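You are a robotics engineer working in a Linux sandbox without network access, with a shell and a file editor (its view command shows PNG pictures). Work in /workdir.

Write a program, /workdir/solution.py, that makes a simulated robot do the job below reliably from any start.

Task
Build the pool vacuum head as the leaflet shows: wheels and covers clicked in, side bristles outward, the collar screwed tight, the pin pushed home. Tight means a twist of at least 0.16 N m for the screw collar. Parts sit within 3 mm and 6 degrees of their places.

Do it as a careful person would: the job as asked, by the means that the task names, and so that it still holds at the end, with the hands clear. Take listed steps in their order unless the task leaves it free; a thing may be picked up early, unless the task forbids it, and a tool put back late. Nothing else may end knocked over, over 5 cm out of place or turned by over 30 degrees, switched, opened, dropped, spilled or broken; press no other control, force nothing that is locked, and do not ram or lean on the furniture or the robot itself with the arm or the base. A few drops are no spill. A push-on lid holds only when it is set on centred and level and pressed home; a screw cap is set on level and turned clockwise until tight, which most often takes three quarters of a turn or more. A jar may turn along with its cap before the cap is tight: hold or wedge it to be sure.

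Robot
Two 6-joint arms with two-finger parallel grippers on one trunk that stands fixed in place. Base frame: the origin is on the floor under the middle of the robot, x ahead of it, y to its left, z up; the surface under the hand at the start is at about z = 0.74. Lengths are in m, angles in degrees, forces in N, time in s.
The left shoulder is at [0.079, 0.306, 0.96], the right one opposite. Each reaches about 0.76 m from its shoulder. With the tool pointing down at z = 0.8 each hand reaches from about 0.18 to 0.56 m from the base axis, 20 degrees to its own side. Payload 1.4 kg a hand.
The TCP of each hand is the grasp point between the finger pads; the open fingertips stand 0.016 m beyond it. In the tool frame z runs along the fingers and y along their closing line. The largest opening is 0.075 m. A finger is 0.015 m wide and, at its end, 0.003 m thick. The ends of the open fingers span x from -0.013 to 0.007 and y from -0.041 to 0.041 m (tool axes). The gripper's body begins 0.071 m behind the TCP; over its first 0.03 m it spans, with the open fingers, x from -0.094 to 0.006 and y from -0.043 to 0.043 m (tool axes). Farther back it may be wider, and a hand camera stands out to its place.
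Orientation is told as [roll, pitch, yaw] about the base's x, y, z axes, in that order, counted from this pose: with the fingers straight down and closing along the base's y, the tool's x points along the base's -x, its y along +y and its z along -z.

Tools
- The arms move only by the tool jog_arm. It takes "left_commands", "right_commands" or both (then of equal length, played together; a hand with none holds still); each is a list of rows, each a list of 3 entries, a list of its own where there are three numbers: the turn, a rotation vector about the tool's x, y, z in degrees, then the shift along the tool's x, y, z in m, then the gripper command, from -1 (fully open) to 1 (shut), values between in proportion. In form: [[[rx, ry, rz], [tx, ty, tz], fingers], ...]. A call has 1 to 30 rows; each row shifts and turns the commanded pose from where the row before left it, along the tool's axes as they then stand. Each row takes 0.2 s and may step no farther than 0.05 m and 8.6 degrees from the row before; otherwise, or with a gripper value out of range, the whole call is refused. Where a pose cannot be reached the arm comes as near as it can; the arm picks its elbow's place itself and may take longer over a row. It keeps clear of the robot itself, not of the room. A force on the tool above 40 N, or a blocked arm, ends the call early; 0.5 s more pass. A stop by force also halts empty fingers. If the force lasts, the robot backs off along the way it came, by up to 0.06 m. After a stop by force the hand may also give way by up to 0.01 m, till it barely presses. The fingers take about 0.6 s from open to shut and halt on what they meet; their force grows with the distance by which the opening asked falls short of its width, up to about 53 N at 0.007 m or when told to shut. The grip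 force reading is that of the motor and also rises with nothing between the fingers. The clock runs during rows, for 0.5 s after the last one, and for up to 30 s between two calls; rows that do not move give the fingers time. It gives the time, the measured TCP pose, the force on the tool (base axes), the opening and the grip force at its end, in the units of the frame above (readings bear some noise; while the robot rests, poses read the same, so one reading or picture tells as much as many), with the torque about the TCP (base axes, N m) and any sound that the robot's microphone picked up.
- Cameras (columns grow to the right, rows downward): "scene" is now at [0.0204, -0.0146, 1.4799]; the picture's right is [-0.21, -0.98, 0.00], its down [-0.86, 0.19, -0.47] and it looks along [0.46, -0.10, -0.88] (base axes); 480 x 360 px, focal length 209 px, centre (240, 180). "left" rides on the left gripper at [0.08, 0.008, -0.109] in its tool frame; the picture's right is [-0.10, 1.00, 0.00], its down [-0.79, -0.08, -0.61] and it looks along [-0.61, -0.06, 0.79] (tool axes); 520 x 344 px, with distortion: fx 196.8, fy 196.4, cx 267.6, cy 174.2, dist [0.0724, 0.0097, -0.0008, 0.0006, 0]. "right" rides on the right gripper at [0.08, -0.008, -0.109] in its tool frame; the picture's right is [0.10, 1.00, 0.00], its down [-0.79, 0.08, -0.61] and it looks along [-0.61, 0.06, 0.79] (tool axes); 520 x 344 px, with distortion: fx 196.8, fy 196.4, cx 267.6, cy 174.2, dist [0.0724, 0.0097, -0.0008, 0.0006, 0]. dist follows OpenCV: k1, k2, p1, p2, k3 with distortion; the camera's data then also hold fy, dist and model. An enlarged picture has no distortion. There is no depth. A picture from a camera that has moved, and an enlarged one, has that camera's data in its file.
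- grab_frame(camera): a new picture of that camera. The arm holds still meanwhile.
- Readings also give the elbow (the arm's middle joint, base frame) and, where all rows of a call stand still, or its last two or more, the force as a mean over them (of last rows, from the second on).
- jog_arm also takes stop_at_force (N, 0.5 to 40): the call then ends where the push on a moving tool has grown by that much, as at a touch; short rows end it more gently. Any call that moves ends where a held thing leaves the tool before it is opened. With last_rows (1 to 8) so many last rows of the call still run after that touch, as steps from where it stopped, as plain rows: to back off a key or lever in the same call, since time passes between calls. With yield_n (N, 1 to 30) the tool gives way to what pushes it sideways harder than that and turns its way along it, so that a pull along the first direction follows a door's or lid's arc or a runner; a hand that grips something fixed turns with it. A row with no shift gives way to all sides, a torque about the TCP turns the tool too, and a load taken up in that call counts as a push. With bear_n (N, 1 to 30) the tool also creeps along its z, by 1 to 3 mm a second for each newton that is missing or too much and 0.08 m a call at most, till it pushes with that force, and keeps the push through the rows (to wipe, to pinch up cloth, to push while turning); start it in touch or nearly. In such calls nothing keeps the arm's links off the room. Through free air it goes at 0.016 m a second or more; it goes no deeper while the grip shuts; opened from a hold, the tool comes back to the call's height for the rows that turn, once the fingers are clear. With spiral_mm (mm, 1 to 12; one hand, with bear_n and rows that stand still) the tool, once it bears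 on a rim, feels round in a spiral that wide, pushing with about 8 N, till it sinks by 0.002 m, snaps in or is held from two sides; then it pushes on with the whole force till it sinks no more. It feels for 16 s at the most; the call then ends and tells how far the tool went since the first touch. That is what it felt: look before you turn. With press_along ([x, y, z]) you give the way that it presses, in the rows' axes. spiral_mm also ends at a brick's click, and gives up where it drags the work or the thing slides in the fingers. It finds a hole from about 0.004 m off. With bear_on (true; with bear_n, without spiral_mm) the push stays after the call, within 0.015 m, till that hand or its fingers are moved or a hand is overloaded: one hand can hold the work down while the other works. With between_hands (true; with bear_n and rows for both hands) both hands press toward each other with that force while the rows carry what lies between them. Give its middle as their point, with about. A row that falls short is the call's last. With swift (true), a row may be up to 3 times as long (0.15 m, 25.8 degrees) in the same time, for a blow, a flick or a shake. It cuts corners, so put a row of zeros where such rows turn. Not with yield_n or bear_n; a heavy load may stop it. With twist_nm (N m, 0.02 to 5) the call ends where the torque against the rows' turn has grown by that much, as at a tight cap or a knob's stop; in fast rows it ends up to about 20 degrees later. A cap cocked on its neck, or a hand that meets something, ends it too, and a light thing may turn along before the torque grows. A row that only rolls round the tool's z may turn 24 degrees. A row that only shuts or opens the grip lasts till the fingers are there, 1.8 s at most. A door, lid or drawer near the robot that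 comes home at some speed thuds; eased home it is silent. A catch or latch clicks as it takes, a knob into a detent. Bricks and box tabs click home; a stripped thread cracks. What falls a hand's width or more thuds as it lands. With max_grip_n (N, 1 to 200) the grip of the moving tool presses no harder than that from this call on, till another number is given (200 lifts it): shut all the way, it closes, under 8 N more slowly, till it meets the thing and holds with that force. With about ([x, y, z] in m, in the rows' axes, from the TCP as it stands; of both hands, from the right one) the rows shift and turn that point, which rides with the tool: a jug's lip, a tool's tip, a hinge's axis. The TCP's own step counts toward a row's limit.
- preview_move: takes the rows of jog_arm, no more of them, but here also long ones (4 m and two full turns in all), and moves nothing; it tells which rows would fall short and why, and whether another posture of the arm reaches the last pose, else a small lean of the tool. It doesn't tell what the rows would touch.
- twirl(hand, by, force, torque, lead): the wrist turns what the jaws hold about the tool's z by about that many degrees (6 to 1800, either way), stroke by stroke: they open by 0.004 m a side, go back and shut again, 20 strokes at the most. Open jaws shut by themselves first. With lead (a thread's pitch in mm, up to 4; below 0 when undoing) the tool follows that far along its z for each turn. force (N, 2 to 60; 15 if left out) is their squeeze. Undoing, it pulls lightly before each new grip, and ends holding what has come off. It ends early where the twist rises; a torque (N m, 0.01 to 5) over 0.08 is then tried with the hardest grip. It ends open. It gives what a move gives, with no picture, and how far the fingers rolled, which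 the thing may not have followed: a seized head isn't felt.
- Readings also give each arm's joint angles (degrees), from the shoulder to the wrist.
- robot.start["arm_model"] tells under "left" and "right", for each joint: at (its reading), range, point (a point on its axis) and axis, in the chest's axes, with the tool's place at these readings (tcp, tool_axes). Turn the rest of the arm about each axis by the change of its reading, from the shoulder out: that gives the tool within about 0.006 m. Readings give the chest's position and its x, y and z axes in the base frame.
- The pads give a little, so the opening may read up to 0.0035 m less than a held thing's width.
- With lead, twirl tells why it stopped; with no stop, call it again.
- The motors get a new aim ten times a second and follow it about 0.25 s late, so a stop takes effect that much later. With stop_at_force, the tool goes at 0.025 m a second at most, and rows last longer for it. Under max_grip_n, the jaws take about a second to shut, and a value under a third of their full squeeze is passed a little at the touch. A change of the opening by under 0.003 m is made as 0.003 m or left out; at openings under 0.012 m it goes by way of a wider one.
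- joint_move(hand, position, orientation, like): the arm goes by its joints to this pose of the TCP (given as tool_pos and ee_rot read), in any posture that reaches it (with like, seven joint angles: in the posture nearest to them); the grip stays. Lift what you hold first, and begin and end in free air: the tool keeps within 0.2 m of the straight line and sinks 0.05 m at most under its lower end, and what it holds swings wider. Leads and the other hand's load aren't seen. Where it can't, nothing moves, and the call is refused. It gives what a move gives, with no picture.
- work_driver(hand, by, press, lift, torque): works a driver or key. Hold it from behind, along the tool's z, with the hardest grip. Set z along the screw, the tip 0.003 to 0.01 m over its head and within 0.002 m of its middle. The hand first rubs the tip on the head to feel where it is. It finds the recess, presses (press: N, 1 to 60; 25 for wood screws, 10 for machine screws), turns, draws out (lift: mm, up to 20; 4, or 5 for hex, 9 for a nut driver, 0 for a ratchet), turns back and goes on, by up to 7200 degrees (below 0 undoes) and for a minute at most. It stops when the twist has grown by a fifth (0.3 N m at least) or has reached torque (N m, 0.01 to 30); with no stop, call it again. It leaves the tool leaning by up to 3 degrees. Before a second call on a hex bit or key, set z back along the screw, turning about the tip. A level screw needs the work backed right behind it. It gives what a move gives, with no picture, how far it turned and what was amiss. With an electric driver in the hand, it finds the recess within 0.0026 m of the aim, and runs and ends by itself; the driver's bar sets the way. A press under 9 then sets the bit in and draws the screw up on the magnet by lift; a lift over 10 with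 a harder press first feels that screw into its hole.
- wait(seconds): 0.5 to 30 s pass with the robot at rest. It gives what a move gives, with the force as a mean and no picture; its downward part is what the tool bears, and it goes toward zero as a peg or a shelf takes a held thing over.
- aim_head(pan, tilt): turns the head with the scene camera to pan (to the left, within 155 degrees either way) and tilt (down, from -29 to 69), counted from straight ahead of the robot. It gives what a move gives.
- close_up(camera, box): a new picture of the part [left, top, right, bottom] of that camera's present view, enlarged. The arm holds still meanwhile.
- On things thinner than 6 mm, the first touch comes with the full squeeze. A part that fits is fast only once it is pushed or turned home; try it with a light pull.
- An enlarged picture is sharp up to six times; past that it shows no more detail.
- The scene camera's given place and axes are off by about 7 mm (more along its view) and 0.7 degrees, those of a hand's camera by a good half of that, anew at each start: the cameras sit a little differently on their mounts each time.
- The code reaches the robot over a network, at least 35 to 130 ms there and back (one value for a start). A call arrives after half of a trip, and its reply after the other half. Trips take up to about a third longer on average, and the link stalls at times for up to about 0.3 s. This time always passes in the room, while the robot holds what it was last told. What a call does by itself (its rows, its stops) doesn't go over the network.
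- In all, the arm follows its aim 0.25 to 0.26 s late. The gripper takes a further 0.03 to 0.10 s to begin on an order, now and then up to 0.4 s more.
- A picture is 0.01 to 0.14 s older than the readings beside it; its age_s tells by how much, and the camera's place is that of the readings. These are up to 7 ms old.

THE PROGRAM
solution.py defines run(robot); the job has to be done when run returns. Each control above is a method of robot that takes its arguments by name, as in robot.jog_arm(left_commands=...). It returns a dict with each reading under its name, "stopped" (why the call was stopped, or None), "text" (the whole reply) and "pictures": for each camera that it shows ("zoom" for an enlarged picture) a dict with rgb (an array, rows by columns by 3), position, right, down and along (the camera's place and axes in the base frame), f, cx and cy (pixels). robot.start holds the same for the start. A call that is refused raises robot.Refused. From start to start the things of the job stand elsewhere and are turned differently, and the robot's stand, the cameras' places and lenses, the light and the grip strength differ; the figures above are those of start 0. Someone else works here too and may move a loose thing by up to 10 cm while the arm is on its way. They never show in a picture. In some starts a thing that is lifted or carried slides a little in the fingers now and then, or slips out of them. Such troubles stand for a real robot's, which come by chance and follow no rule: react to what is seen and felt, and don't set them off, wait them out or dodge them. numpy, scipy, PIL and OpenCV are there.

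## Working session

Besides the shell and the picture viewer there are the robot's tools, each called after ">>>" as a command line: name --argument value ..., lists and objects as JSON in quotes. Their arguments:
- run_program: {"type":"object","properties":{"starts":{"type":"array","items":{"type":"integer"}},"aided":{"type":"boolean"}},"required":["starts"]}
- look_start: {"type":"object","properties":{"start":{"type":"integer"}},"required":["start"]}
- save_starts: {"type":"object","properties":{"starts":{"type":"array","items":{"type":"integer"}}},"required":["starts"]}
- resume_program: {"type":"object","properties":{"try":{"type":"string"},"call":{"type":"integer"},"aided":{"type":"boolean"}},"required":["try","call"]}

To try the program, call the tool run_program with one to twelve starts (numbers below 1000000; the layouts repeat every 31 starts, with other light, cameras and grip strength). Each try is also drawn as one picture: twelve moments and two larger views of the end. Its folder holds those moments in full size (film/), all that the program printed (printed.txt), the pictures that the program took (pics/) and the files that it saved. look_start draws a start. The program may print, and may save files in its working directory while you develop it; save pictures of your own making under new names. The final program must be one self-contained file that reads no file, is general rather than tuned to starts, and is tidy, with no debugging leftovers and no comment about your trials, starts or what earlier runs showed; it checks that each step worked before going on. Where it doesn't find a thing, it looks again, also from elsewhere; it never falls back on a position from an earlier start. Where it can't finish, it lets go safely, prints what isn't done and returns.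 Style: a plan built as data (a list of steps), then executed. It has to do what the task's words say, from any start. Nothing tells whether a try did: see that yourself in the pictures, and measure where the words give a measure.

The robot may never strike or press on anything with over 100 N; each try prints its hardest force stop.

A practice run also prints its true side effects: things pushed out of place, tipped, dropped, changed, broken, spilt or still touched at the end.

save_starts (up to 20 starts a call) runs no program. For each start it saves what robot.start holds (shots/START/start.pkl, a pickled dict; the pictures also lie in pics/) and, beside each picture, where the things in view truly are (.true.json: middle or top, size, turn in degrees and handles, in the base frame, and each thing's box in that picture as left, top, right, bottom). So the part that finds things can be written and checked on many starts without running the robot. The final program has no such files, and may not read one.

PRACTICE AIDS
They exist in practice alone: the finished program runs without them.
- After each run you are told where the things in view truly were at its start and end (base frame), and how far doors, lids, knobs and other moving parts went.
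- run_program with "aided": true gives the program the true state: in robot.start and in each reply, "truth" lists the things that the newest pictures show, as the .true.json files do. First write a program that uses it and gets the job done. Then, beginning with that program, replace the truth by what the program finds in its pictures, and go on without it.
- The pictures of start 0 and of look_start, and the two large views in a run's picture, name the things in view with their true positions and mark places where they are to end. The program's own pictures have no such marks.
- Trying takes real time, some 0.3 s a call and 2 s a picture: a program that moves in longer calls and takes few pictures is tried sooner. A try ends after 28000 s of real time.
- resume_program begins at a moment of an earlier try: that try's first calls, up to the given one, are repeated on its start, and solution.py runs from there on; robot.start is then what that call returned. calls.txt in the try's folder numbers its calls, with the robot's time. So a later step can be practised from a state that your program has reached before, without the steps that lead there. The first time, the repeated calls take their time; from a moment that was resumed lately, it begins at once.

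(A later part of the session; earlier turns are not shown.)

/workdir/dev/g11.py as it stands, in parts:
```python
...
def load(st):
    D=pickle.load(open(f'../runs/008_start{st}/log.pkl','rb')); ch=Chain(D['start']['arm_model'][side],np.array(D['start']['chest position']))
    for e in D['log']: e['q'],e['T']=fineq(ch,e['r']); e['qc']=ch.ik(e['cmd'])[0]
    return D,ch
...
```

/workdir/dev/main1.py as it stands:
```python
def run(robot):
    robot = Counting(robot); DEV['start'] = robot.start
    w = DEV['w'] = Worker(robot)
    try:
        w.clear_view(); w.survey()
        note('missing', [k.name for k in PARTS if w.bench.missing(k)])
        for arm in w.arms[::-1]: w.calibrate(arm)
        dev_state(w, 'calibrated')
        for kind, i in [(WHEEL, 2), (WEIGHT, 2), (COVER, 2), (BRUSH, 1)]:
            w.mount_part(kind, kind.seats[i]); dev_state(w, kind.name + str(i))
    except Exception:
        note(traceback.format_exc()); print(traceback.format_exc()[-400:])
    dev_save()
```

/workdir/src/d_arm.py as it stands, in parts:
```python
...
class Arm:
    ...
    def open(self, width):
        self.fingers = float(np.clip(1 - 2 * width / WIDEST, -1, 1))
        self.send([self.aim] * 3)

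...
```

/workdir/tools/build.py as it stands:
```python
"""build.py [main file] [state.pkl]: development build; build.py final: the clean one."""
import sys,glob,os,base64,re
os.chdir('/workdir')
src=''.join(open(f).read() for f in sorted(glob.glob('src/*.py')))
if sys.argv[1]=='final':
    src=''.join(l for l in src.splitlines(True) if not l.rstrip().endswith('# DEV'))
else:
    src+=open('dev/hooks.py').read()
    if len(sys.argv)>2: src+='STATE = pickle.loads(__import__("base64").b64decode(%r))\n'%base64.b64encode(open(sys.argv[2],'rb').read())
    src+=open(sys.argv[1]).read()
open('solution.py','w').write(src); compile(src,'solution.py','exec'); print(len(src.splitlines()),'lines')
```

```bash
cd /workdir; python tools/build.py dev/main1.py
```

```text
1711 lines
```

>>> run_program --starts '[31,33]'

```text
start 31: the program ran to its end; ended at 53 s after 27 calls; force stops 0; side effects: none; picture: runs/010_start31/film.png
truly, at the start (base frame, m): vacuum head deck middle [0.346, -0.141, 0.771], turned -90.0 degrees; ballast weight middle [0.545, 0.374, 0.748], turned 38.0 degrees; ballast weight middle [0.346, 0.299, 0.748], turned -3.0 degrees; ballast weight middle [0.477, 0.248, 0.748], turned -17.0 degrees; ballast weight middle [0.377, 0.389, 0.748], turned -115.0 degrees; side brush middle [0.387, -0.488, 0.752], turned -52.0 degrees; side brush middle [0.546, -0.484, 0.752], turned -46.0 degrees; slip ring middle [0.488, 0.009, 0.756], turned -107.0 degrees; hose swivel middle [0.563, 0.091, 0.769], turned 89.0 degrees; pole fork middle [0.5, -0.336, 0.802], turned -109.0 degrees; vacuum wheel middle [0.205, 0.05, 0.76], turned 114.0 degrees; weight cover middle [0.432, -0.62, 0.748], turned 76.0 degrees; vacuum wheel middle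 [0.465, 0.351, 0.76], turned -73.0 degrees; weight cover middle [0.231, -0.479, 0.748], turned 1.0 degrees; vacuum wheel middle [0.632, 0.242, 0.76], turned -27.0 degrees; weight cover middle [0.218, -0.334, 0.748], turned 130.0 degrees
truly, at the end (base frame, m): vacuum head deck middle [0.346, -0.141, 0.771], turned -90.0 degrees; ballast weight middle [0.545, 0.374, 0.748], turned 38.0 degrees; ballast weight middle [0.346, 0.299, 0.748], turned -3.0 degrees; ballast weight middle [0.477, 0.248, 0.748], turned -17.0 degrees; ballast weight middle [0.377, 0.389, 0.748], turned -115.0 degrees; side brush middle [0.387, -0.488, 0.752], turned -52.0 degrees; side brush middle [0.546, -0.484, 0.752], turned -46.0 degrees; slip ring middle [0.488, 0.009, 0.756], turned -107.0 degrees; hose swivel middle [0.563, 0.091, 0.769], turned 89.0 degrees; pole fork middle [0.5, -0.336, 0.802], turned -109.0 degrees; fork pin middle [0.572, -0.408, 0.748], turned 64.0 degrees; vacuum wheel middle [0.205, 0.05, 0.76], turned 114.0 degrees; vacuum wheel middle [0.465, 0.351, 0.76], turned -73.0 degrees; weight cover middle [0.231, -0.479, 0.748], turned 1.0 degrees; vacuum wheel middle [0.632, 0.242, 0.76], turned -27.0 degrees; weight cover middle [0.218, -0.334, 0.748], turned 130.0 degrees
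", line 1414, in travel
    arm.follow([via, end], 5 * DEG)
    ~~~~~~~~~~^^^^^^^^^^^^^^^^^^^^^
  File "solution.py", line 954, in follow
    self.send(np.where(moving, aims + aims[-1:], self.aim))
    ~~~~~~~~~^^^^^^^^^^^^^^^^^^^^^^^^^^^^^^^^^^^^^^^^^^^^^^
  File "solution.py", line 934, in send
    raise Halted(reason)
<run_path>.Halted: right hand out of reach, approached as far as the arm can

start 33: the program ran to its end; ended at 374 s after 249 calls; force stops 0; side effects: vac weight2 is still touched; picture: runs/010_start33/film.png
truly, at the start (base frame, m): vacuum head deck middle [0.346, -0.071, 0.771], turned -90.0 degrees; ballast weight middle [0.584, 0.265, 0.748], turned 121.0 degrees; ballast weight middle [0.32, 0.473, 0.748], turned -127.0 degrees; ballast weight middle [0.539, 0.38, 0.748], turned 68.0 degrees; ballast weight middle [0.268, 0.358, 0.748], turned 47.0 degrees; side brush middle [0.243, -0.505, 0.752], turned 28.0 degrees; side brush middle [0.429, -0.388, 0.752], turned -74.0 degrees; slip ring middle [0.52, 0.076, 0.756], turned -86.0 degrees; hose swivel middle [0.462, -0.308, 0.769], turned 166.0 degrees; pole fork middle [0.49, -0.239, 0.802], turned -92.0 degrees; fork pin middle [0.268, -0.318, 0.748], turned -120.0 degrees; vacuum wheel middle [0.435, 0.118, 0.757], turned 174.0 degrees; weight cover middle [0.592, -0.356, 0.748], turned -43.0 degrees; vacuum wheel middle [0.524, 0.194, 0.76], turned -147.0 degrees; weight cover middle [0.338, -0.418, 0.748], turned 49.0 degrees; vacuum wheel middle [0.396, 0.386, 0.76], turned -111.0 degrees
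truly, at the end (base frame, m): vacuum head deck middle [0.346, -0.071, 0.771], turned -90.0 degrees; ballast weight middle [0.584, 0.265, 0.748], turned 121.0 degrees; ballast weight middle [0.309, 0.007, 0.781], turned 90.0 degrees; ballast weight middle [0.539, 0.38, 0.748], turned 68.0 degrees; ballast weight middle [0.268, 0.358, 0.748], turned 47.0 degrees; side brush middle [0.243, -0.505, 0.752], turned 28.0 degrees; side brush middle [0.429, -0.388, 0.752], turned -74.0 degrees; slip ring middle [0.52, 0.076, 0.756], turned -86.0 degrees; hose swivel middle [0.462, -0.308, 0.769], turned 166.0 degrees; pole fork middle [0.49, -0.239, 0.802], turned -92.0 degrees; fork pin middle [0.268, -0.318, 0.748], turned -120.0 degrees; vacuum wheel middle [0.435, 0.118, 0.757], turned 174.0 degrees; weight cover middle [0.592, -0.356, 0.748], turned -43.0 degrees; weight cover middle [0.338, -0.418, 0.748], turned 49.0 degrees; vacuum wheel middle [0.31, 0.063, 0.761], turned -90.0 degrees; weight cover middle [0.381, -0.491, 0.748], turned -38.0 degrees
olution.py", line 1708, in run
    w.mount_part(kind, kind.seats[i]); dev_state(w, kind.name + str(i))
    ~~~~~~~~~~~~^^^^^^^^^^^^^^^^^^^^^
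  File "solution.py", line 1646, in mount_part
    return self.insert(seat, tool)
           ~~~~~~~~~~~^^^^^^^^^^^^
  File "solution.py", line 1618, in insert
    raise Trouble(f'the {kind.name} does not go in')
<run_path>.Trouble: the weight does not go in
```

```bash
cd /workdir; cat runs/010_start31/log.txt | cut -c1-260 | head -30; echo; cat runs/010_start33/log.txt | cut -c1-200; tail -5 runs/010_start31/calls.txt | cut -c1-400
```

```text
   1     5 KEYS {"left joints allow a turn about the tool's z of": '[120.0, -120.0]'}
   2    10 KEYS {"right joints allow a turn about the tool's z of": '[120.0, -120.0]'}
  12    10 missing ['pin']
  14    31 KEYS {'right_mean force': '[4.91, -1.3, 2.14]', 'left_mean force': '[-0.22, 4.37, 1.92]'}
  15    31    fit 1 fingers right 0.83 [-0.1 -1.   2.7]
  17    32    fit 2 fingers right 0.9 [-0.5 -1.   3.2]
  20    34 calib 0.51 [ 6.6  6.8  2.8  1.8 -3.5 -0.3]
  23    41 calib 0.53 [-7.1  4.9 -7.8  0.4 -0.9 -0. ]
  26    47 calib 0.40 [-4.5  6.3  0.5 -0.9 -0.9  0.1]
  27    53 KEYS {'right hand out of reach, approached as far as the arm can': "row 20 (row 20: the arm would meet the robot's body; short by 0.003 m and 2.0 degrees)"}
  27    53 Traceback (most recent call last):
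  File "solution.py", line 1705, in run
    for arm in w.arms[::-1]: w.calibrate(arm)
                             ~~~~~~~~~~~^^^^^
  File "solution.py", line 1482, in calibrate
    self.travel(tools[best])
    ~~~~~~~~~~~^^^^^^^^^^^^^
  File "solution.py", line 1414, in travel
    arm.follow([via, end], 5 * DEG)
    ~~~~~~~~~~^^^^^^^^^^^^^^^^^^^^^
  File "solution.py", line 954, in follow
    self.send(np.where(moving, aims + aims[-1:], self.aim))
    ~~~~~~~~~^^^^^^^^^^^^^^^^^^^^^^^^^^^^^^^^^^^^^^^^^^^^^^
  File "solution.py", line 934, in send
    raise Halted(reason)
<run_path>.Halted: right hand out of reach, approached as far as the arm can


   1     5 KEYS {"left joints allow a turn about the tool's z of": '[120.0, -120.0]'}
   2    10 KEYS {"right joints allow a turn about the tool's z of": '[120.0, -120.0]'}
  12    10 missing []
  14    29 KEYS {'left_mean force': '[0.18, 2.33, 1.66]', 'right_mean force': '[0.8, -1.14, 3.7]'}
  15    29    fit 1 fingers right 0.74 [-0.7  0.8 -1.8]
  17    31    fit 2 fingers right 0.81 [ 0.2  0.6 -3.5]
  20    33 calib 0.46 [ 0.8 -5.3 -0.6 -0.8  2.1  2.8]
  23    40 calib 0.50 [ 1.6 -4.6 -3.4 -1.7  0.3 -0.1]
  26    46 calib 0.31 [-1.2 12.5  6.2 -1.5 -0.1 -0.2]
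  29    51 calib 0.41 [ 2.9  8.5  3.2  0.6  0.5 -0.4]
  32    56 calib 0.48 [ 1.2  2.7 -4.4  0.3 -0.4  0.2]
  38    72 calib 0.48 [ 3.1 -2.8  1.7 -0.5 -0.6 -0.3]
  41    77 calib 0.37 [ 2.9  0.1  1.5 -0.   0.7 -0.4]
  44    82 calib 0.48 [ 0.  -0.4  1.6  0.1 -0.5  0.2]
  48    91 calib 0.47 [ 1.3 -0.8 -0.1  0.   0.4 -0. ]
  51    96 calib 0.45 [ 0.4 -2.4 -0.7 -0.2  0.2  0. ]
  57   120    fit 13 fingers left 0.72 [ 4.2 -0.7 -1.1]
  59   121    fit 14 fingers left 0.76 [ 4.6 -0.7 -2.1]
  62   123 calib 0.34 [ 5.  -1.7 -0.1  1.4 -1.2 -2.3]
  65   130 calib 0.38 [-3.4 -9.3  2.6  3.  -3.3  0. ]
  68   134 calib 0.30 [ 4.1 -9.1 -4.1 -1.5  0.8  0.2]
  71   139 calib 0.45 [ 7.9  5.8 -4.6  1.3  0.9  0.6]
  74   145 calib 0.44 [-2.   2.5 -1.5  0.2  0.2 -0. ]
  78   155 calib 0.35 [-3.3  1.4 -1.6 -1.1 -0.3 -0.5]
  83   165 calib 0.30 [ 6.6  3.2  3.2  0.1  4.4 -0.1]
  86   170 calib 0.43 [ 0.1  4.5 -1.2 -0.5 -0.7  0.1]
  89   177 calib 0.38 [ 3.6  2.1 -4.6 -0.5  0.  -0.3]
  92   183 calib 0.34 [-1.5  0.9  0.   0.1 -0.3  0.1]
  95   189 calib 0.20 [ 2.1 25.9 -3.4 -0.1 -0.6  0. ]
  98   194 calib 0.37 [ 0.2  4.2 -1.4 -0.3  0.5  0. ]
 102   205 calib 0.29 [-0.7  0.3  0.8  0.2  1.2  0.8]
 105   211 calib 0.45 [-0.5  3.  -0.9 -0.1 -0.  -0.1]
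 105   211 STATE calibrated
 105   211 choose [0.  4.9 0.2 0. ] False
 109   216    fit 29 inspect wheel [1.48, 0.41] [386.2 384.5 762.8]
 109   216 take wheel left 0.0 at [386.2 384.5 762.8] w 0.0141 q [-11.9  37.5 101.3  42.   87.9 -29.9]
 111   219    fit 30 inspect wheel [1.66, 0.55] [386.9 384.5 764.3]
 113   220    fit 31 inspect wheel [1.6, 0.56] [387.2 384.1 764. ]
 113   220 trim [0.  1.6 0.  0.3 1.3 0.1]
 115   223 trim [0.  2.5 0.  1.4 0.4 0.2]
 117   226 trim [0.  1.3 0.  2.4 0.3 0.1]
 119   229 trim [0.  2.8 0.  0.3 0.7 0.2]
 121   232 trim [0.  0.7 0.  0.7 0.3 0.1]
 122   234 grip 13.0 14.1 51.2
 124   235    fit 32 held wheel 0.53 [388.7 384.5 789.7]
 124   235 held 0.53 [ 0.2  0.2  0.  -0.5  0.  -0.3] w 13.0
 124   235 place True [307.6  63.  785.6] q [ 37.6  35.7 104.9  40.4  87.4  39.9]
 129   243 deck 0.44 [ 0.5 -3.   2.3 -0.2  0.2 -0. ]
 129   243    fit 34 held wheel 0.56 [305.1  61.8 806.7]
 129   243 held 0.56 [ 0.9  0.2 -2.2 -0.2  0.   0. ] w 13.0
 132   245 deck 0.43 [ 0.2  0.4  0.4  0.  -0.1  0.1]
 132   245    fit 36 held wheel 0.57 [306.6  60.6 794. ]
 132   245 held 0.57 [ 0.4  0.1 -0.7  0.1 -0.  -0.1] w 13.0
 132   245 standing [ 0.2  0.  31.4] [ 0.1 -0.2  0.2] F [ 0.6 -0.6  4.7]
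 132   245 align [0.  6.4 0.  3.2 0.3 0.2]
 134   248 align [0.  2.7 0.  1.7 0.2 0.2]
 136   251 align [0.  2.8 0.  0.5 0.  0.2]
 139   252 deck 0.42 [-0.1 -0.  -0.1  0.  -0.1 -0. ]
 139   252    fit 38 held wheel 0.6 [305.2  61.1 784.3]
 139   252 held 0.60 [ 0.1 -0.1  0.1 -0.  -0.   0.2] w 13.0
 139   252 standing [-1.3  0.7 21.7] [0.4 0.4 0. ] F [-2.2  1.6  2.9]
 142   254 deck 0.44 [-0.5  0.1 -0.2  0.   0.  -0. ]
 142   254    fit 40 held wheel 0.61 [304.2  61.4 775.6]
 142   254 held 0.61 [ 0.1 -0.  -0.1 -0.1  0.   0.1] w 13.0
 142   254 standing [-1.8  0.8 13.2] [ 0.2 -0.  -0. ] F [-0.1  0.8  3.5]
 142   254 align [0.  4.1 0.  4.2 0.5 0. ]
 144   257 align [0.  3.3 0.  0.7 1.  0.1]
 146   260 align [0.  2.7 0.  0.  0.6 0.1]
 148   262 align [0.  2.8 0.  0.1 0.9 0.1]
 150   265 align [0.  2.5 0.  0.1 0.3 0. ]
 153   267 deck 0.43 [ 0.7  0.   0.1 -0.   0.1  0.1]
 153   267    fit 42 held wheel 0.56 [304.9  61.4 767.6]
 153   267 held 0.56 [-0.3 -0.1  0.4  0.2  0.   0.2] w 13.0
 153   267 standing [-1.5  0.8  5. ] [ 0.3  0.2 -0.2] F [-1.6  1.8  2.9]
 154   268 standing [-1.1 -0.7  2.8] [-0.   0.2 -0.3] F [-2.5  1.6  3.5]
 155   270 KEYS {'heard': 'snap'}
 158   271 deck 0.43 [ 0.5  0.9 -1.9  0.4 -0.2 -0.1]
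 158   271    fit 44 held wheel 0.53 [305.8  61.7 763.8]
 158   271 held 0.53 [ 0.2 -0.  -0.2 -0.1 -0.   0.3] w 13.0
 158   271 standing [-1.4  0.2  2.4] [ 0.3  0.2 -0.4] F [-2.2  2.5 17.4]
 158   271 standing [-1.4  0.2  2.4] [ 0.3  0.2 -0.4] F [-2.2  2.5 17.4]
 162   274 deck 0.32 [-2.7  0.4 -1.8  0.2 -0.2  0.2]
 162   274    fit 46 held wheel 0.53 [305.3  61.9 762.1]
 162   274 held 0.53 [-0.2 -0.1  0.1 -0.  -0.   0.5] w 13.0
 162   274 standing [1.2 0.2 2.2] [ 0.3  0.4 -1.2] F [-1.3  1.1 27.8]
 167   279    fit 48 seated wheel 0.58 [304.4  62.6 763.7]
 167   279 SEATED wheel 0.58 [-0.9  0.3  2.1  0.2  0.   0. ] []
 167   279 STATE wheel2
 167   279 choose [0.  0.  0.9 0.2] False
 171   285    fit 49 inspect weight [1.84, 0.43] [309.6 470.8 752.8]
 171   285 take weight left 0.0 at [309.6 470.8 752.8] w 0.0296 q [-37.5  35.6 110.6  34.6  87.4  18.6]
 173   287    fit 50 inspect weight [1.69, 0.38] [309.9 471.  753.2]
 175   289    fit 51 inspect weight [2.02, 0.57] [309.9 471.1 753.8]
 175   289 trim [0.  0.1 0.  1.6 1.5 0. ]
 177   292 trim [0.  2.  0.  1.2 0.  0.2]
 179   294 trim [0.  1.3 0.  0.3 2.8 0. ]
 181   297 trim [0.  0.2 0.  1.4 0.4 0. ]
 182   299 grip 29.6 29.6 47.6
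 184   301    fit 52 held weight 0.57 [308.4 469.6 775.9]
 184   301 held 0.57 [ 0.5  0.2  0.1 -0.6  0.3 -0.3] w 29.6
 184   301 place True [306.2   5.5 781.7] q [ 51.3  42.9  92.4  45.   84.8 -36.4]
 189   310 deck 0.43 [-0.1 -1.6  2.5 -0.5 -0.6 -0.3]
 189   310    fit 54 held weight 0.63 [305.1   6.7 787.5]
 189   310 held 0.63 [ 0.8 -0.  -1.5  0.6  0.5  0.4] w 29.6
 192   312 deck 0.44 [-0.3  0.3  0.1  0.1 -0.   0. ]
 192   312    fit 56 held weight 0.63 [306.9   4.5 776.5]
 192   312 held 0.63 [ 0.   0.1 -0.1 -0.8  0.   0. ] w 29.6
 192   312 standing [1.2 0.2 9.5] [-0.2 -0.6 -0.1] F [1.3 0.8 2.7]
 192   312 align [0.  5.9 0.  2.3 1.  0.1]
 194   315 align [0.  2.2 0.  5.1 1.6 0.2]
 196   318 align [0.  2.3 0.  4.8 2.5 0.3]
 198   321 align [0.  2.4 0.  4.9 2.1 0.5]
 200   324 align [0.  2.2 0.  4.8 2.1 0.7]
 202   326 align [0.  2.2 0.  5.  2.1 0.7]
 207   330 deck 0.42 [-0.8 -0.6 -0.4 -0.2  0.2  0.1]
 207   330    fit 58 held weight 0.59 [305.4   8.4 773.4]
 207   330 held 0.59 [-0.  -0.1  0.1  0.6  0.   0.1] w 29.6
 207   330 standing [0.6 4.9 6.9] [ 1.  -0.2 -0.7] F [-2.   2.8  6. ]
 211   334 deck 0.34 [ 1.6 -1.2 -0.8  0.9 -0.1  0.3]
 211   334    fit 60 held weight 0.63 [304.9   4.1 774.4]
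 211   334 held 0.63 [-0.1 -0.1  0.2  0.3 -0.1 -0. ] w 29.6
 211   334 standing [-1.3  2.   7.6] [-1.1  0.4 -0.2] F [0.6 0.5 1.3]
 211   334 align [0.  3.6 0.  4.1 0.1 0.2]
 213   336 align [0.  1.5 0.  1.6 0.9 0.1]
 215   339 align [0.  0.2 0.  0.3 1.3 0.2]
 217   342 align [0.  0.5 0.  0.1 0.2 0. ]
 220   343 deck 0.43 [-0.3  2.7  1.1 -0.6 -0.3 -0.3]
 220   343    fit 62 held weight 0.62 [306.6   2.6 771.2]
 220   343 held 0.62 [-0.   0.  -0.  -0.2 -0.  -0.1] w 29.6
 220   343 standing [ 0.4 -2.6  4.3] [-1.   0.1  0.4] F [ 0.1 -0.6  4.9]
 224   346 deck 0.44 [ 0.2  0.3 -0.4 -0.1  0.3 -0. ]
 224   346    fit 64 held weight 0.58 [308.8   4.7 778.9]
 224   346 held 0.58 [ 0.1 -0.  -0.2  0.3  0.2  0. ] w 29.6
 224   346 standing [ 2.4 -0.7 12.3] [ 0.  -0.4  0.4] F [-5.2  6.  -0.4]
 224   346 align [0.  9.  0.  2.  1.7 0.4]
 226   350 align [0.  8.2 0.  0.8 2.  0. ]
 228   352 align [0.  8.1 0.  0.6 0.2 0.3]
 230   355 align [0.  8.4 0.  4.2 1.1 0.3]
 232   358 align [0.  8.4 0.  2.9 0.2 0.3]
 234   360 align [0.  8.2 0.  0.  1.1 0.4]
 239   365 deck 0.42 [-1.   0.7 -0.3  0.2 -0.1 -0. ]
 239   365    fit 66 held weight 0.65 [307.4   6.4 772.8]
 239   365 held 0.65 [-0.1 -0.   0.2  0.1  0.3  0.2] w 29.6
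 239   365 standing [1.9 0.5 6.3] [ 1.1  0.4 -0.5] F [-7.2  7.3  1.9]
 243   368 deck 0.35 [ 0.9 -3.2 -0.7  0.5  0.3  0.4]
 243   368    fit 68 held weight 0.64 [305.7   5.3 776.4]
 243   368 held 0.64 [-0.1  0.   0.  -0.5 -0.1 -0.2] w 29.6
 243   368 standing [-0.   2.7  9.7] [-0.8 -0.7  0.1] F [-0.8 -0.7  2. ]
 243   368 align [0.  5.8 0.  4.9 1.7 0.1]
 245   371 align [0.  4.8 0.  0.5 0.4 0.1]
 248   372 deck 0.44 [-0.8  1.8  0.7 -0.6 -0.3 -0.4]
 248   372    fit 70 held weight 0.57 [305.7   1.2 770.5]
 248   372 held 0.57 [-0.1 -0.1 -0.   0.4 -0.4  0.1] w 29.6
 248   372 standing [ 0.1 -3.7  4.2] [-1.4  0.2  0.5] F [-0.2  1.5  4.9]
 249   374 Traceback (most recent call last):
  File "solution.py", line 1708, in run
    w.mount_part(kind, kind.seats[i]); dev_state(w, kind.name + str(i))
    ~~~~~~~~~~~~^^^^^^^^^^^^^^^^^^^^^
  File "solution.py", line 1646, in mount_part
    return self.insert(seat, tool)
           ~~~~~~~~~~~^^^^^^^^^^^^
  File "solution.py", line 1618, in insert
    raise Trouble(f'the {kind.name} does not go in')
<run_path>.Trouble: the weight does not go in

23 40.8 s close_up
24 47.2 s jog_arm
25 47.3 s close_up
26 47.4 s close_up
27 52.9 s jog_arm
```

```bash
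cd /workdir; cat tools/mont.py; ls runs/010_start33/ov | tr '\n' ' '; python tools/mont.py tmp/m.png 3 1 runs/010_start33/ov/{003,005,016,025,026,027}*
```

```text
import sys
from PIL import Image
out=sys.argv[1]; cols=int(sys.argv[2]); sc=float(sys.argv[3]); fs=sys.argv[4:]
ims=[Image.open(f).convert('RGB') for f in fs]
ims=[i.resize((int(i.width*sc),int(i.height*sc)),Image.LANCZOS) for i in ims]
w=max(i.width for i in ims);h=max(i.height for i in ims)
rows=(len(ims)+cols-1)//cols
M=Image.new('RGB',(w*cols,h*rows))
for k,i in enumerate(ims): M.paste(i,((k%cols)*w,(k//cols)*h))
M.save(out)
001_fingers_right.jpg 002_fingers_right.jpg 003_deck_deck.jpg 004_deck_deck.jpg 005_deck_deck.jpg 006_deck_deck.jpg 007_deck_deck.jpg 008_deck_deck.jpg 009_deck_deck.jpg 010_deck_deck.jpg 011_deck_deck.jpg 012_deck_deck.jpg 013_fingers_left.jpg 014_fingers_left.jpg 015_deck_deck.jpg 016_deck_deck.jpg 017_deck_deck.jpg 018_deck_deck.jpg 019_deck_deck.jpg 020_deck_deck.jpg 021_deck_deck.jpg 022_deck_deck.jpg 023_deck_deck.jpg 024_deck_deck.jpg 025_deck_deck.jpg 026_deck_deck.jpg 027_deck_deck.jpg 028_deck_deck.jpg 029_inspect_wheel.jpg 030_inspect_wheel.jpg 031_inspect_wheel.jpg 032_held_wheel.jpg 033_deck_deck.jpg 034_held_wheel.jpg 035_deck_deck.jpg 036_held_wheel.jpg 037_deck_deck.jpg 038_held_wheel.jpg 039_deck_deck.jpg 040_held_wheel.jpg 041_deck_deck.jpg 042_held_wheel.jpg 043_deck_deck.jpg 044_held_wheel.jpg 045_deck_deck.jpg 046_held_wheel.jpg 047_deck_deck.jpg 048_seated_wheel.jpg 049_inspect_weight.jpg 050_inspect_weight.jpg 051_inspect_weight.jpg 052_held_weight.jpg 053_deck_deck.jpg 054_held_weight.jpg 055_deck_deck.jpg 056_held_weight.jpg 057_deck_deck.jpg 058_held_weight.jpg 059_deck_deck.jpg 060_held_weight.jpg 061_deck_deck.jpg 062_held_weight.jpg 063_deck_deck.jpg 064_held_weight.jpg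 065_deck_deck.jpg 066_held_weight.jpg 067_deck_deck.jpg 068_held_weight.jpg 069_deck_deck.jpg 070_held_weight.jpg 
```

View /workdir/tmp/m.png

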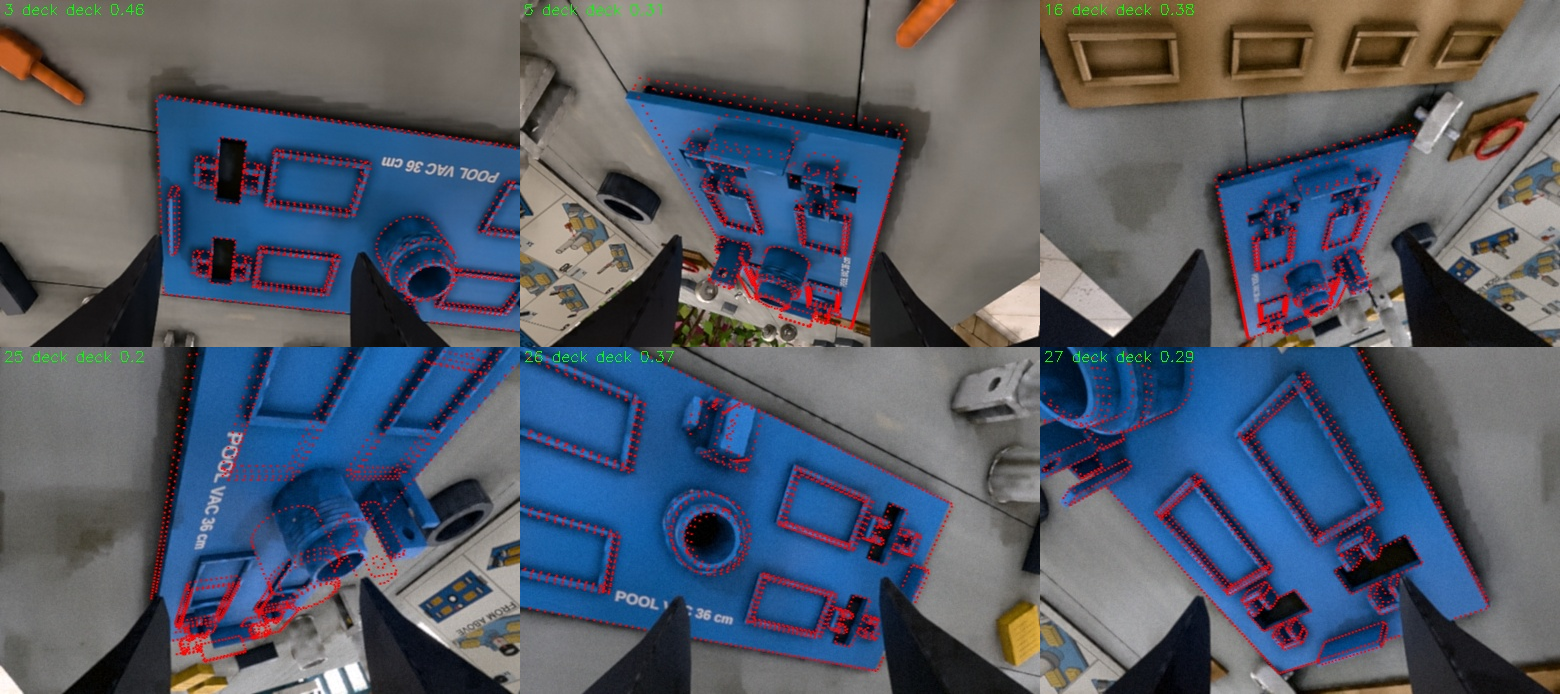

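```bash
cd /workdir; cat > dev/mv.py <<'E'
import pickle,sys,numpy as np
np.set_printoptions(precision=2,suppress=True,linewidth=220,formatter={'float':lambda v:'%6.2f'%v})
D=pickle.load(open(sys.argv[1]+'/data.pkl','rb'))
t0,t1=float(sys.argv[2]),float(sys.argv[3])
for m in D['moves']:
    if t0<=m['t']<=t1: print('%4.0f'%m['t'],m['side'][0],'step',np.degrees(m['goal']-m['q0']),'err',np.degrees(m['q']-m['goal']),'lead',np.degrees(m['aim']-m['q']))
E
python dev/mv.py runs/010_start33 214 375
```

```text
 216 l step [-53.84 -17.36  31.63 -24.08  -0.32 -30.42] err [ -0.33  -0.20   0.33  -0.19  -0.19  -0.13] lead [ -0.14  -1.65   0.49  -1.07  -0.72  -0.70]
 219 l step [  0.82   1.05   3.11  -4.50   0.94   2.19] err [  0.29   0.16  -0.08   0.12   0.04   0.05] lead [  0.28   1.34   0.75  -1.28   0.91   0.79]
 220 l step [  0.00   1.97   1.51  -3.93   0.00   0.00] err [  0.07  -0.00  -0.29   0.33   0.11   0.27] lead [  0.22   1.44   0.97  -1.54   0.81   0.52]
 222 l step [  0.00  -1.06   0.00   0.00  -0.90   0.00] err [ -0.02   0.18   0.57  -0.45  -0.22   0.07] lead [  0.23  -1.94   0.40  -1.09  -0.70   0.45]
 223 l step [  0.00   1.12   0.00   0.00   1.52   0.00] err [  0.01   0.01  -0.03   0.09  -0.16   0.03] lead [  0.22   1.40   0.43  -1.17   1.11   0.42]
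 225 l step [  0.00  -1.69   0.00   0.99   0.00   0.00] err [  0.03   0.07   0.07   0.38   0.12   0.03] lead [  0.19  -1.90   0.36   0.91   0.99   0.39]
 226 l step [  0.00   1.23   0.00  -1.68   0.00   0.00] err [  0.00   0.20  -0.05   0.52   0.24  -0.09] lead [  0.19   1.21   0.42  -1.88   0.75   0.48]
 227 l step [  0.00  -1.50   0.00   0.75   0.00   0.00] err [  0.05  -0.11   0.29  -0.16   0.05   0.05] lead [  0.14  -1.76   0.12   1.20   0.70   0.43]
 229 l step [  0.00   1.41   0.00  -1.14   0.00   0.00] err [ -0.08   0.20   0.04  -0.37  -0.04   0.02] lead [  0.22   1.14   0.09  -1.23   0.74   0.41]
 230 l step [  0.00  -1.73   0.00   0.00   0.00   0.00] err [  0.07   0.15  -0.08  -0.04  -0.04  -0.02] lead [  0.16  -2.00   0.16  -1.19   0.78   0.44]
 232 l step [  0.00   1.15   0.00   0.00   0.00   0.00] err [  0.00   0.17   0.01  -0.14   0.11  -0.01] lead [  0.15   1.08   0.15  -1.05   0.67   0.44]
 235 l step [  0.00  -3.15  -2.08   5.07   0.00   0.00] err [  0.03   0.06  -0.32   0.12  -0.06   0.03] lead [  0.14  -2.03  -1.07   1.00   0.73   0.43]
 237 l step [  0.00  -2.35  -2.43   4.89   0.00   0.00] err [ -0.02   0.26  -0.65   0.28   0.00   0.08] lead [  0.16  -2.27  -0.53   0.77   0.73   0.35]
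 242 l step [ 48.89  -2.40   3.82  -0.25  -1.33  69.20] err [  0.12   0.00   0.07   0.27  -0.01   0.01] lead [  0.30  -2.03   0.86   0.76  -0.82   0.80]
 243 l step [  0.00   1.20   1.19  -2.61   0.00   0.00] err [  0.03  -0.15  -0.22   0.17  -0.18   0.15] lead [  0.27   1.23   1.15  -1.61  -0.64   0.65]
 245 l step [  0.00   1.87   0.58  -2.43   0.00   0.00] err [  0.02  -0.09   0.06  -0.07   0.06   0.12] lead [  0.25   1.25   0.99  -1.46  -0.70   0.53]
 247 l step [  0.00   0.00   0.00   0.65   0.00   0.00] err [  0.02   0.06   0.26  -0.32  -0.01  -0.10] lead [  0.23   1.19   0.74   1.25  -0.69   0.63]
 248 l step [  0.00   0.00   0.00  -0.98   0.00   0.00] err [  0.01   0.22   0.15  -0.10  -0.06   0.13] lead [  0.22   0.96   0.59  -1.40  -0.62   0.50]
 250 l step [  0.00   0.00   0.00   0.96   0.00   0.00] err [ -0.02   0.00  -0.02  -0.24   0.06  -0.04] lead [  0.24   0.96   0.61   1.18  -0.68   0.54]
 251 l step [  0.00   0.00   0.00  -1.06   0.00   0.00] err [  0.01  -0.03   0.06  -0.17  -0.03   0.05] lead [  0.23   0.99   0.55  -1.28  -0.65   0.49]
 252 l step [  0.00   1.09   0.00   0.00   0.00   0.00] err [  0.02  -0.02   0.02  -0.03   0.02  -0.01] lead [  0.21   1.21   0.52  -1.25  -0.67   0.50]
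 254 l step [  0.00   0.58   0.98  -2.12   0.00   0.00] err [  0.05  -0.15   0.61  -0.40   0.03   0.07] lead [  0.15   1.33   0.43  -0.97  -0.70   0.44]
 256 l step [  0.00   0.00   0.00   0.45  -1.17   0.00] err [ -0.02   0.15   0.00  -0.10   0.22  -0.02] lead [  0.17   1.18   0.43   1.23  -1.06   0.45]
 257 l step [  0.00   0.00   0.00  -1.20   1.08   0.00] err [ -0.08  -0.02   0.07  -0.01   0.03   0.04] lead [  0.25   1.20   0.35  -1.22   0.90   0.42]
 259 l step [  0.00   0.00   0.00   1.16   1.03   0.00] err [  0.07   0.03  -0.02  -0.55  -0.12   0.04] lead [  0.18   1.17   0.37   1.68   1.04   0.38]
 260 l step [  0.00   0.00   0.00  -0.75  -1.18   0.00] err [  0.05   0.07  -0.06   0.11   0.13   0.08] lead [  0.13   1.10   0.43  -1.33  -1.12   0.30]
 261 l step [  0.00   0.00   0.00   0.00  -1.14   0.00] err [  0.03  -0.02   0.03  -0.01   1.14   0.03] lead [  0.10   1.12   0.40  -1.32  -2.21   0.27]
 262 l step [  0.00   0.00   0.00   0.00   0.16   0.00] err [ -0.08   0.00  -0.00  -0.02   0.13  -0.09] lead [  0.18   1.11   0.40  -1.30   0.83   0.35]
 264 l step [  0.00   0.00   0.00   0.00   1.05   0.00] err [  0.03   0.09  -0.09  -0.03  -0.63   0.03] lead [  0.15   1.02   0.49  -1.27   1.59   0.33]
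 265 l step [  0.00   0.00   0.00   0.00  -0.67   0.00] err [  0.04  -0.06   0.10  -0.00   0.25  -0.05] lead [  0.11   1.09   0.39  -1.27  -1.31   0.38]
 267 l step [  0.00   1.03   0.00   0.00   0.00   0.00] err [ -0.08  -0.03   0.01  -0.07  -0.28   0.10] lead [  0.19   1.22   0.38  -1.19  -1.03   0.28]
 268 l step [  0.00   0.65   0.00  -1.25   0.00   0.00] err [  0.03  -0.29   0.02   0.68  -0.23  -0.06] lead [  0.16   1.48   0.36  -1.90  -0.80   0.34]
 279 l step [  0.00  -4.68  -3.44   8.15   0.00   0.00] err [ -0.09   0.10  -0.31   0.32   0.01   0.01] lead [  0.14  -2.07  -0.63   0.76   0.43  -0.05]
 285 l step [-75.21   0.51   6.57  -6.50   0.25 -20.65] err [  0.14   0.30   0.47  -0.38   0.58  -0.13] lead [ -0.50   0.87   0.27  -0.93  -0.46  -0.66]
 287 l step [  0.00   0.79   2.41  -4.13  -0.85  -0.89] err [ -0.06   0.03  -0.43   0.21  -0.01   0.15] lead [ -0.44   1.11   0.84  -1.29  -1.01  -0.84]
 289 l step [  0.00   2.66   1.59  -4.25   0.00   0.00] err [ -0.01  -0.18   0.07  -0.46  -0.12  -0.10] lead [ -0.43   1.30   0.50  -0.71  -0.89  -0.73]
 290 l step [  0.00   0.00   0.00  -0.93  -0.83   0.00] err [ -0.02   0.18   0.09   0.25  -0.09  -0.11] lead [ -0.41   1.12   0.41  -1.27  -0.92  -0.62]
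 292 l step [  0.00   0.00   0.00   1.05   1.39   0.00] err [ -0.03   0.07   0.01  -0.26  -0.09  -0.15] lead [ -0.38   1.05   0.40   1.17   1.11  -0.47]
 293 l step [  0.00  -1.62   0.00  -1.04   0.00   0.00] err [ -0.19   0.03   0.03   0.28   0.34  -0.09] lead [ -0.20  -1.99   0.36  -1.29   0.77  -0.38]
 294 l step [  0.00   1.27   0.00   1.02   0.00   0.00] err [ -0.05  -0.24   0.06  -0.12  -0.02  -0.05] lead [ -0.15   1.43   0.30   1.16   0.79  -0.34]
 296 l step [  0.00  -1.10   0.00   0.00   0.40   0.00] err [  0.05  -0.22   0.04   0.07   0.10   0.05] lead [ -0.20  -1.73   0.26   1.08   0.98  -0.39]
 297 l step [  0.00   1.52   0.00   0.00  -1.40   0.00] err [ -0.09  -0.04   0.02   0.15   0.01  -0.08] lead [ -0.11   1.36   0.24   0.93  -0.98  -0.30]
 301 l step [  0.00  -3.71  -1.69   5.10   0.00   0.00] err [  0.05   0.27   0.41  -0.50  -0.06   0.05] lead [ -0.16  -2.43  -1.28   1.98  -0.76  -0.36]
 303 l step [  0.00  -4.31  -3.11   7.59   0.00   0.00] err [  0.11  -0.12  -0.15   0.22   0.06   0.01] lead [ -0.27  -2.15  -1.02   1.49  -0.82  -0.36]
 308 l step [ 88.83  10.67 -18.01   6.71  -2.10 -54.63] err [  0.08  -0.06   0.70  -0.20  -0.46   0.26] lead [  0.23   1.20  -1.84   1.75  -0.42  -0.99]
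 310 l step [  0.00   2.60   1.80  -4.77   0.46   0.00] err [  0.07   0.09  -0.06   0.23   0.07  -0.10] lead [  0.16   1.08   0.39  -0.97   1.10  -0.89]
 312 l step [  0.00   0.00   2.67  -4.63   0.00   0.00] err [  0.05   0.05  -0.04   0.02   0.08   0.01] lead [  0.11   1.03   0.40  -0.98   1.02  -0.90]
 314 l step [  0.00   0.00   0.00   0.80   1.01   0.00] err [ -0.01   0.26   0.39   0.06  -0.03  -0.03] lead [  0.13   0.78   0.02   1.44   1.23  -0.88]
 315 l step [  0.00   0.00   0.00  -1.36  -1.27   0.00] err [  0.02  -0.00  -0.05   0.73   0.52  -0.09] lead [  0.10   0.78   0.07  -1.70  -1.40  -0.79]
 317 l step [  0.00   0.00   0.00   0.00   0.82   0.00] err [  0.04  -0.08   0.13  -0.22  -0.08  -0.02] lead [  0.06   0.85  -0.06  -1.47   1.25  -0.77]
 318 l step [  0.00   0.00   0.00  -0.88  -1.22   0.00] err [ -0.03   0.07  -0.12   1.00   0.78  -0.05] lead [  0.09   0.78   0.06  -1.98  -1.96  -0.72]
 319 l step [  0.00   0.00   0.00   0.00   0.56   0.00] err [  0.01  -0.05   0.06  -0.08  -0.12  -0.08] lead [  0.08   0.83   0.00  -1.91   1.34  -0.64]
 321 l step [  0.00   0.00   0.00  -0.95  -1.18   0.00] err [  0.03   0.04  -0.06   1.05   0.74  -0.09] lead [  0.05   0.79   0.06  -2.04  -1.91  -0.55]
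 322 l step [  0.00   0.00   0.00   0.00   0.67  -0.79] err [  0.03  -0.01   0.11  -0.15  -0.24   0.43] lead [  0.02   0.80  -0.04  -1.88   1.46  -1.34]
 324 l step [  0.00   0.00   0.00  -0.90  -1.06   0.87] err [ -0.03   0.04  -0.11   1.04   0.63  -0.62] lead [  0.05   0.76   0.07  -2.01  -1.80   1.39]
 325 l step [  0.00   0.00   0.00   0.00   0.67  -0.60] err [ -0.03  -0.01   0.04  -0.09  -0.23   0.38] lead [  0.08   0.77   0.03  -1.92   1.45  -1.29]
 326 l step [  0.00   0.00   0.00  -0.94  -1.07   0.92] err [  0.03  -0.01   0.01   1.01   0.63  -0.70] lead [  0.05   0.79   0.02  -1.99  -1.81   1.48]
 328 l step [  0.00   0.00   0.00   0.00   0.67  -0.59] err [  0.01   0.00   0.04  -0.11  -0.24   0.42] lead [  0.04   0.78  -0.02  -1.88   1.46  -1.33]
 329 l step [  0.00   0.00   0.00  -0.96  -1.06   0.88] err [ -0.03   0.01  -0.06   1.07   0.63  -0.62] lead [  0.07   0.77   0.05  -2.05  -1.80   1.40]
 330 l step [  0.00   0.90   0.00   0.00   0.00   0.00] err [  0.04  -0.81  -0.05   0.02   0.06   0.14] lead [  0.03   1.94   0.10  -2.08  -1.86   1.26]
 332 l step [  0.00  -1.56  -1.25   1.87  -0.71   0.84] err [ -0.06   0.18  -0.14   0.06  -0.45  -0.01] lead [  0.10  -2.74  -1.25   1.38  -0.73   0.78]
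 334 l step [  0.00   1.14   1.04  -1.97   0.44   0.00] err [  0.08   0.01   0.26  -0.42  -0.02   0.09] lead [  0.02   1.12   0.12  -0.53   1.20   0.69]
 335 l step [  0.00   0.00   0.00   0.42   0.00   0.00] err [  0.01   0.13   0.08  -0.16   0.21  -0.00] lead [  0.01   0.99   0.04   1.72   0.99   0.70]
 336 l step [  0.00   0.00   0.00  -1.14   0.00   0.00] err [  0.04   0.16  -0.07   0.28   0.20   0.08] lead [ -0.03   0.83   0.10  -0.98   0.79   0.62]
 338 l step [  0.00   0.00   0.00   0.95   1.02   0.00] err [ -0.06   0.02   0.16  -0.49  -0.69  -0.07] lead [  0.03   0.81  -0.05   2.00   1.91   0.69]
 339 l step [  0.00   0.00   0.00  -0.81  -0.61   0.00] err [  0.04  -0.03   0.11  -0.24  -0.45   0.05] lead [ -0.02   0.85  -0.16  -0.60  -0.73   0.64]
 340 l step [  0.00   0.00   0.00   0.00  -0.90   0.00] err [ -0.04   0.04  -0.09   0.11   0.82   0.05] lead [  0.02   0.81  -0.07  -0.70  -1.69   0.59]
 342 l step [  0.00   0.00   0.00   0.00   0.48   0.00] err [  0.01  -0.02   0.02  -0.07  -0.04   0.03] lead [  0.02   0.83  -0.09  -0.63   1.32   0.56]
 343 l step [  0.00   0.67   0.00   0.00   0.00   0.00] err [ -0.04  -0.68   0.07  -0.06  -0.00  -0.04] lead [  0.05   1.80  -0.16  -0.57   1.32   0.60]
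 345 l step [  0.00  -1.72  -1.34   3.57   0.69   0.00] err [ -0.04  -0.36   0.51  -0.12  -0.06  -0.04] lead [  0.09  -2.20  -1.97   1.64   1.37   0.64]
 346 l step [  0.00   1.68   0.00  -1.79   0.00   0.00] err [ -0.03  -0.18  -0.14   0.10   0.13  -0.01] lead [  0.12   1.30  -1.83  -0.81   1.24   0.66]
 348 l step [  0.00   0.00   0.00   0.88   0.79   0.88] err [  0.07   0.06   0.08  -0.35   0.11  -0.01] lead [  0.05   1.25  -1.91   1.88   1.21   0.78]
 350 l step [  0.00   0.00   0.00  -0.95  -1.41  -1.29] err [  0.07   0.09  -0.13  -0.12  -0.21   0.05] lead [ -0.01   1.16  -1.78  -0.67  -0.64  -0.96]
 351 l step [  0.00   0.00   0.00  -1.14  -0.71   0.00] err [ -0.03   0.03  -0.02   0.32  -0.03  -0.20] lead [  0.01   1.13  -1.75  -1.11  -0.71  -0.75]
 352 l step [  0.00   0.00   0.00   0.98   1.33   0.00] err [ -0.02   0.08  -0.11   0.12  -0.07  -0.14] lead [  0.04   1.05  -1.64   1.34   1.31  -0.61]
 354 l step [  0.00   0.00   0.00  -1.17   0.00   0.00] err [  0.04   0.04  -0.17  -0.04   0.13   0.01] lead [ -0.00   1.01  -1.47  -0.87   1.17  -0.62]
 355 l step [  0.00   0.00   0.00   1.34   0.00   0.00] err [ -0.05   0.06  -0.08  -0.66   0.11   0.02] lead [  0.04   0.95  -1.39   2.02   1.06  -0.64]
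 356 l step [  0.00   0.00   0.00  -0.41   0.96   0.00] err [ -0.06   0.02  -0.06   0.00  -0.18  -0.03] lead [  0.10   0.93  -1.33  -0.89   1.48  -0.61]
 358 l step [  0.00   0.00   0.00   1.30  -1.12   0.00] err [  0.06  -0.01   0.02  -0.57  -0.07  -0.00] lead [  0.05   0.94  -1.36   1.94  -0.61  -0.61]
 359 l step [  0.00   0.00   0.00  -0.67   0.00   0.00] err [ -0.03  -0.02   0.03   0.00  -0.11  -0.00] lead [  0.08   0.96  -1.38  -0.84  -0.49  -0.61]
 360 l step [  0.00   0.00   0.00   1.30   0.00   0.00] err [  0.08   0.05  -0.06   0.07   0.01   0.02] lead [ -0.00   0.90  -1.33   1.64  -0.50  -0.63]
 362 l step [  0.00   0.00   0.00   0.00  -0.98   0.00] err [  0.06   0.02  -0.03   0.21   0.02   0.01] lead [ -0.06   0.88  -1.30   1.43  -0.69  -0.65]
 363 l step [  0.00   0.00   0.00   0.00   1.28   0.00] err [ -0.04  -0.03   0.08   0.02  -0.00  -0.10] lead [ -0.02   0.92  -1.38   1.41   1.37  -0.55]
 365 l step [  0.00   1.74   0.00   0.00   0.00   0.00] err [ -0.05  -0.92   0.03   0.06   0.29   0.03] lead [  0.03   2.17  -1.41   1.35   1.08  -0.58]
 366 l step [  0.00  -2.83   1.17   0.48  -0.34   0.66] err [  0.02  -0.40   0.31   0.08  -0.11  -0.12] lead [  0.01  -2.10  -0.11   1.60  -0.54   0.90]
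 368 l step [  0.00   1.73   0.00  -2.01   0.00   0.00] err [ -0.05  -0.07   0.23  -0.08  -0.11   0.36] lead [  0.05   1.30  -0.34  -0.71  -0.43   0.54]
 370 l step [  0.00   0.00   0.00   0.00   0.80   0.00] err [  0.10   0.13   0.02  -0.11   0.34   0.03] lead [ -0.05   1.17  -0.36  -0.60   1.04   0.51]
 371 l step [  0.00   0.00   0.00  -0.95  -1.64   0.00] err [ -0.05   0.04  -0.03  -0.13   0.03   0.06] lead [ -0.01   1.13  -0.33  -0.65  -0.75   0.45]
 372 l step [  0.00   1.27   0.00   0.00   0.00   0.00] err [ -0.04  -0.61   0.01  -0.14  -0.23   0.03] lead [  0.03   1.90  -0.34  -0.51  -0.52   0.42]
 374 l step [  0.00  -1.59  -1.52   3.93   1.03  -0.39] err [ -0.03  -0.05   0.61  -0.30  -0.07  -0.15] lead [  0.06  -2.45  -2.06   2.01   1.26  -0.79]
```

```bash
cd /workdir; python tools/mont.py tmp/m.png 3 1 runs/010_start33/ov/{035,036,047,048,057,058}*
```

```text
(no output)
```

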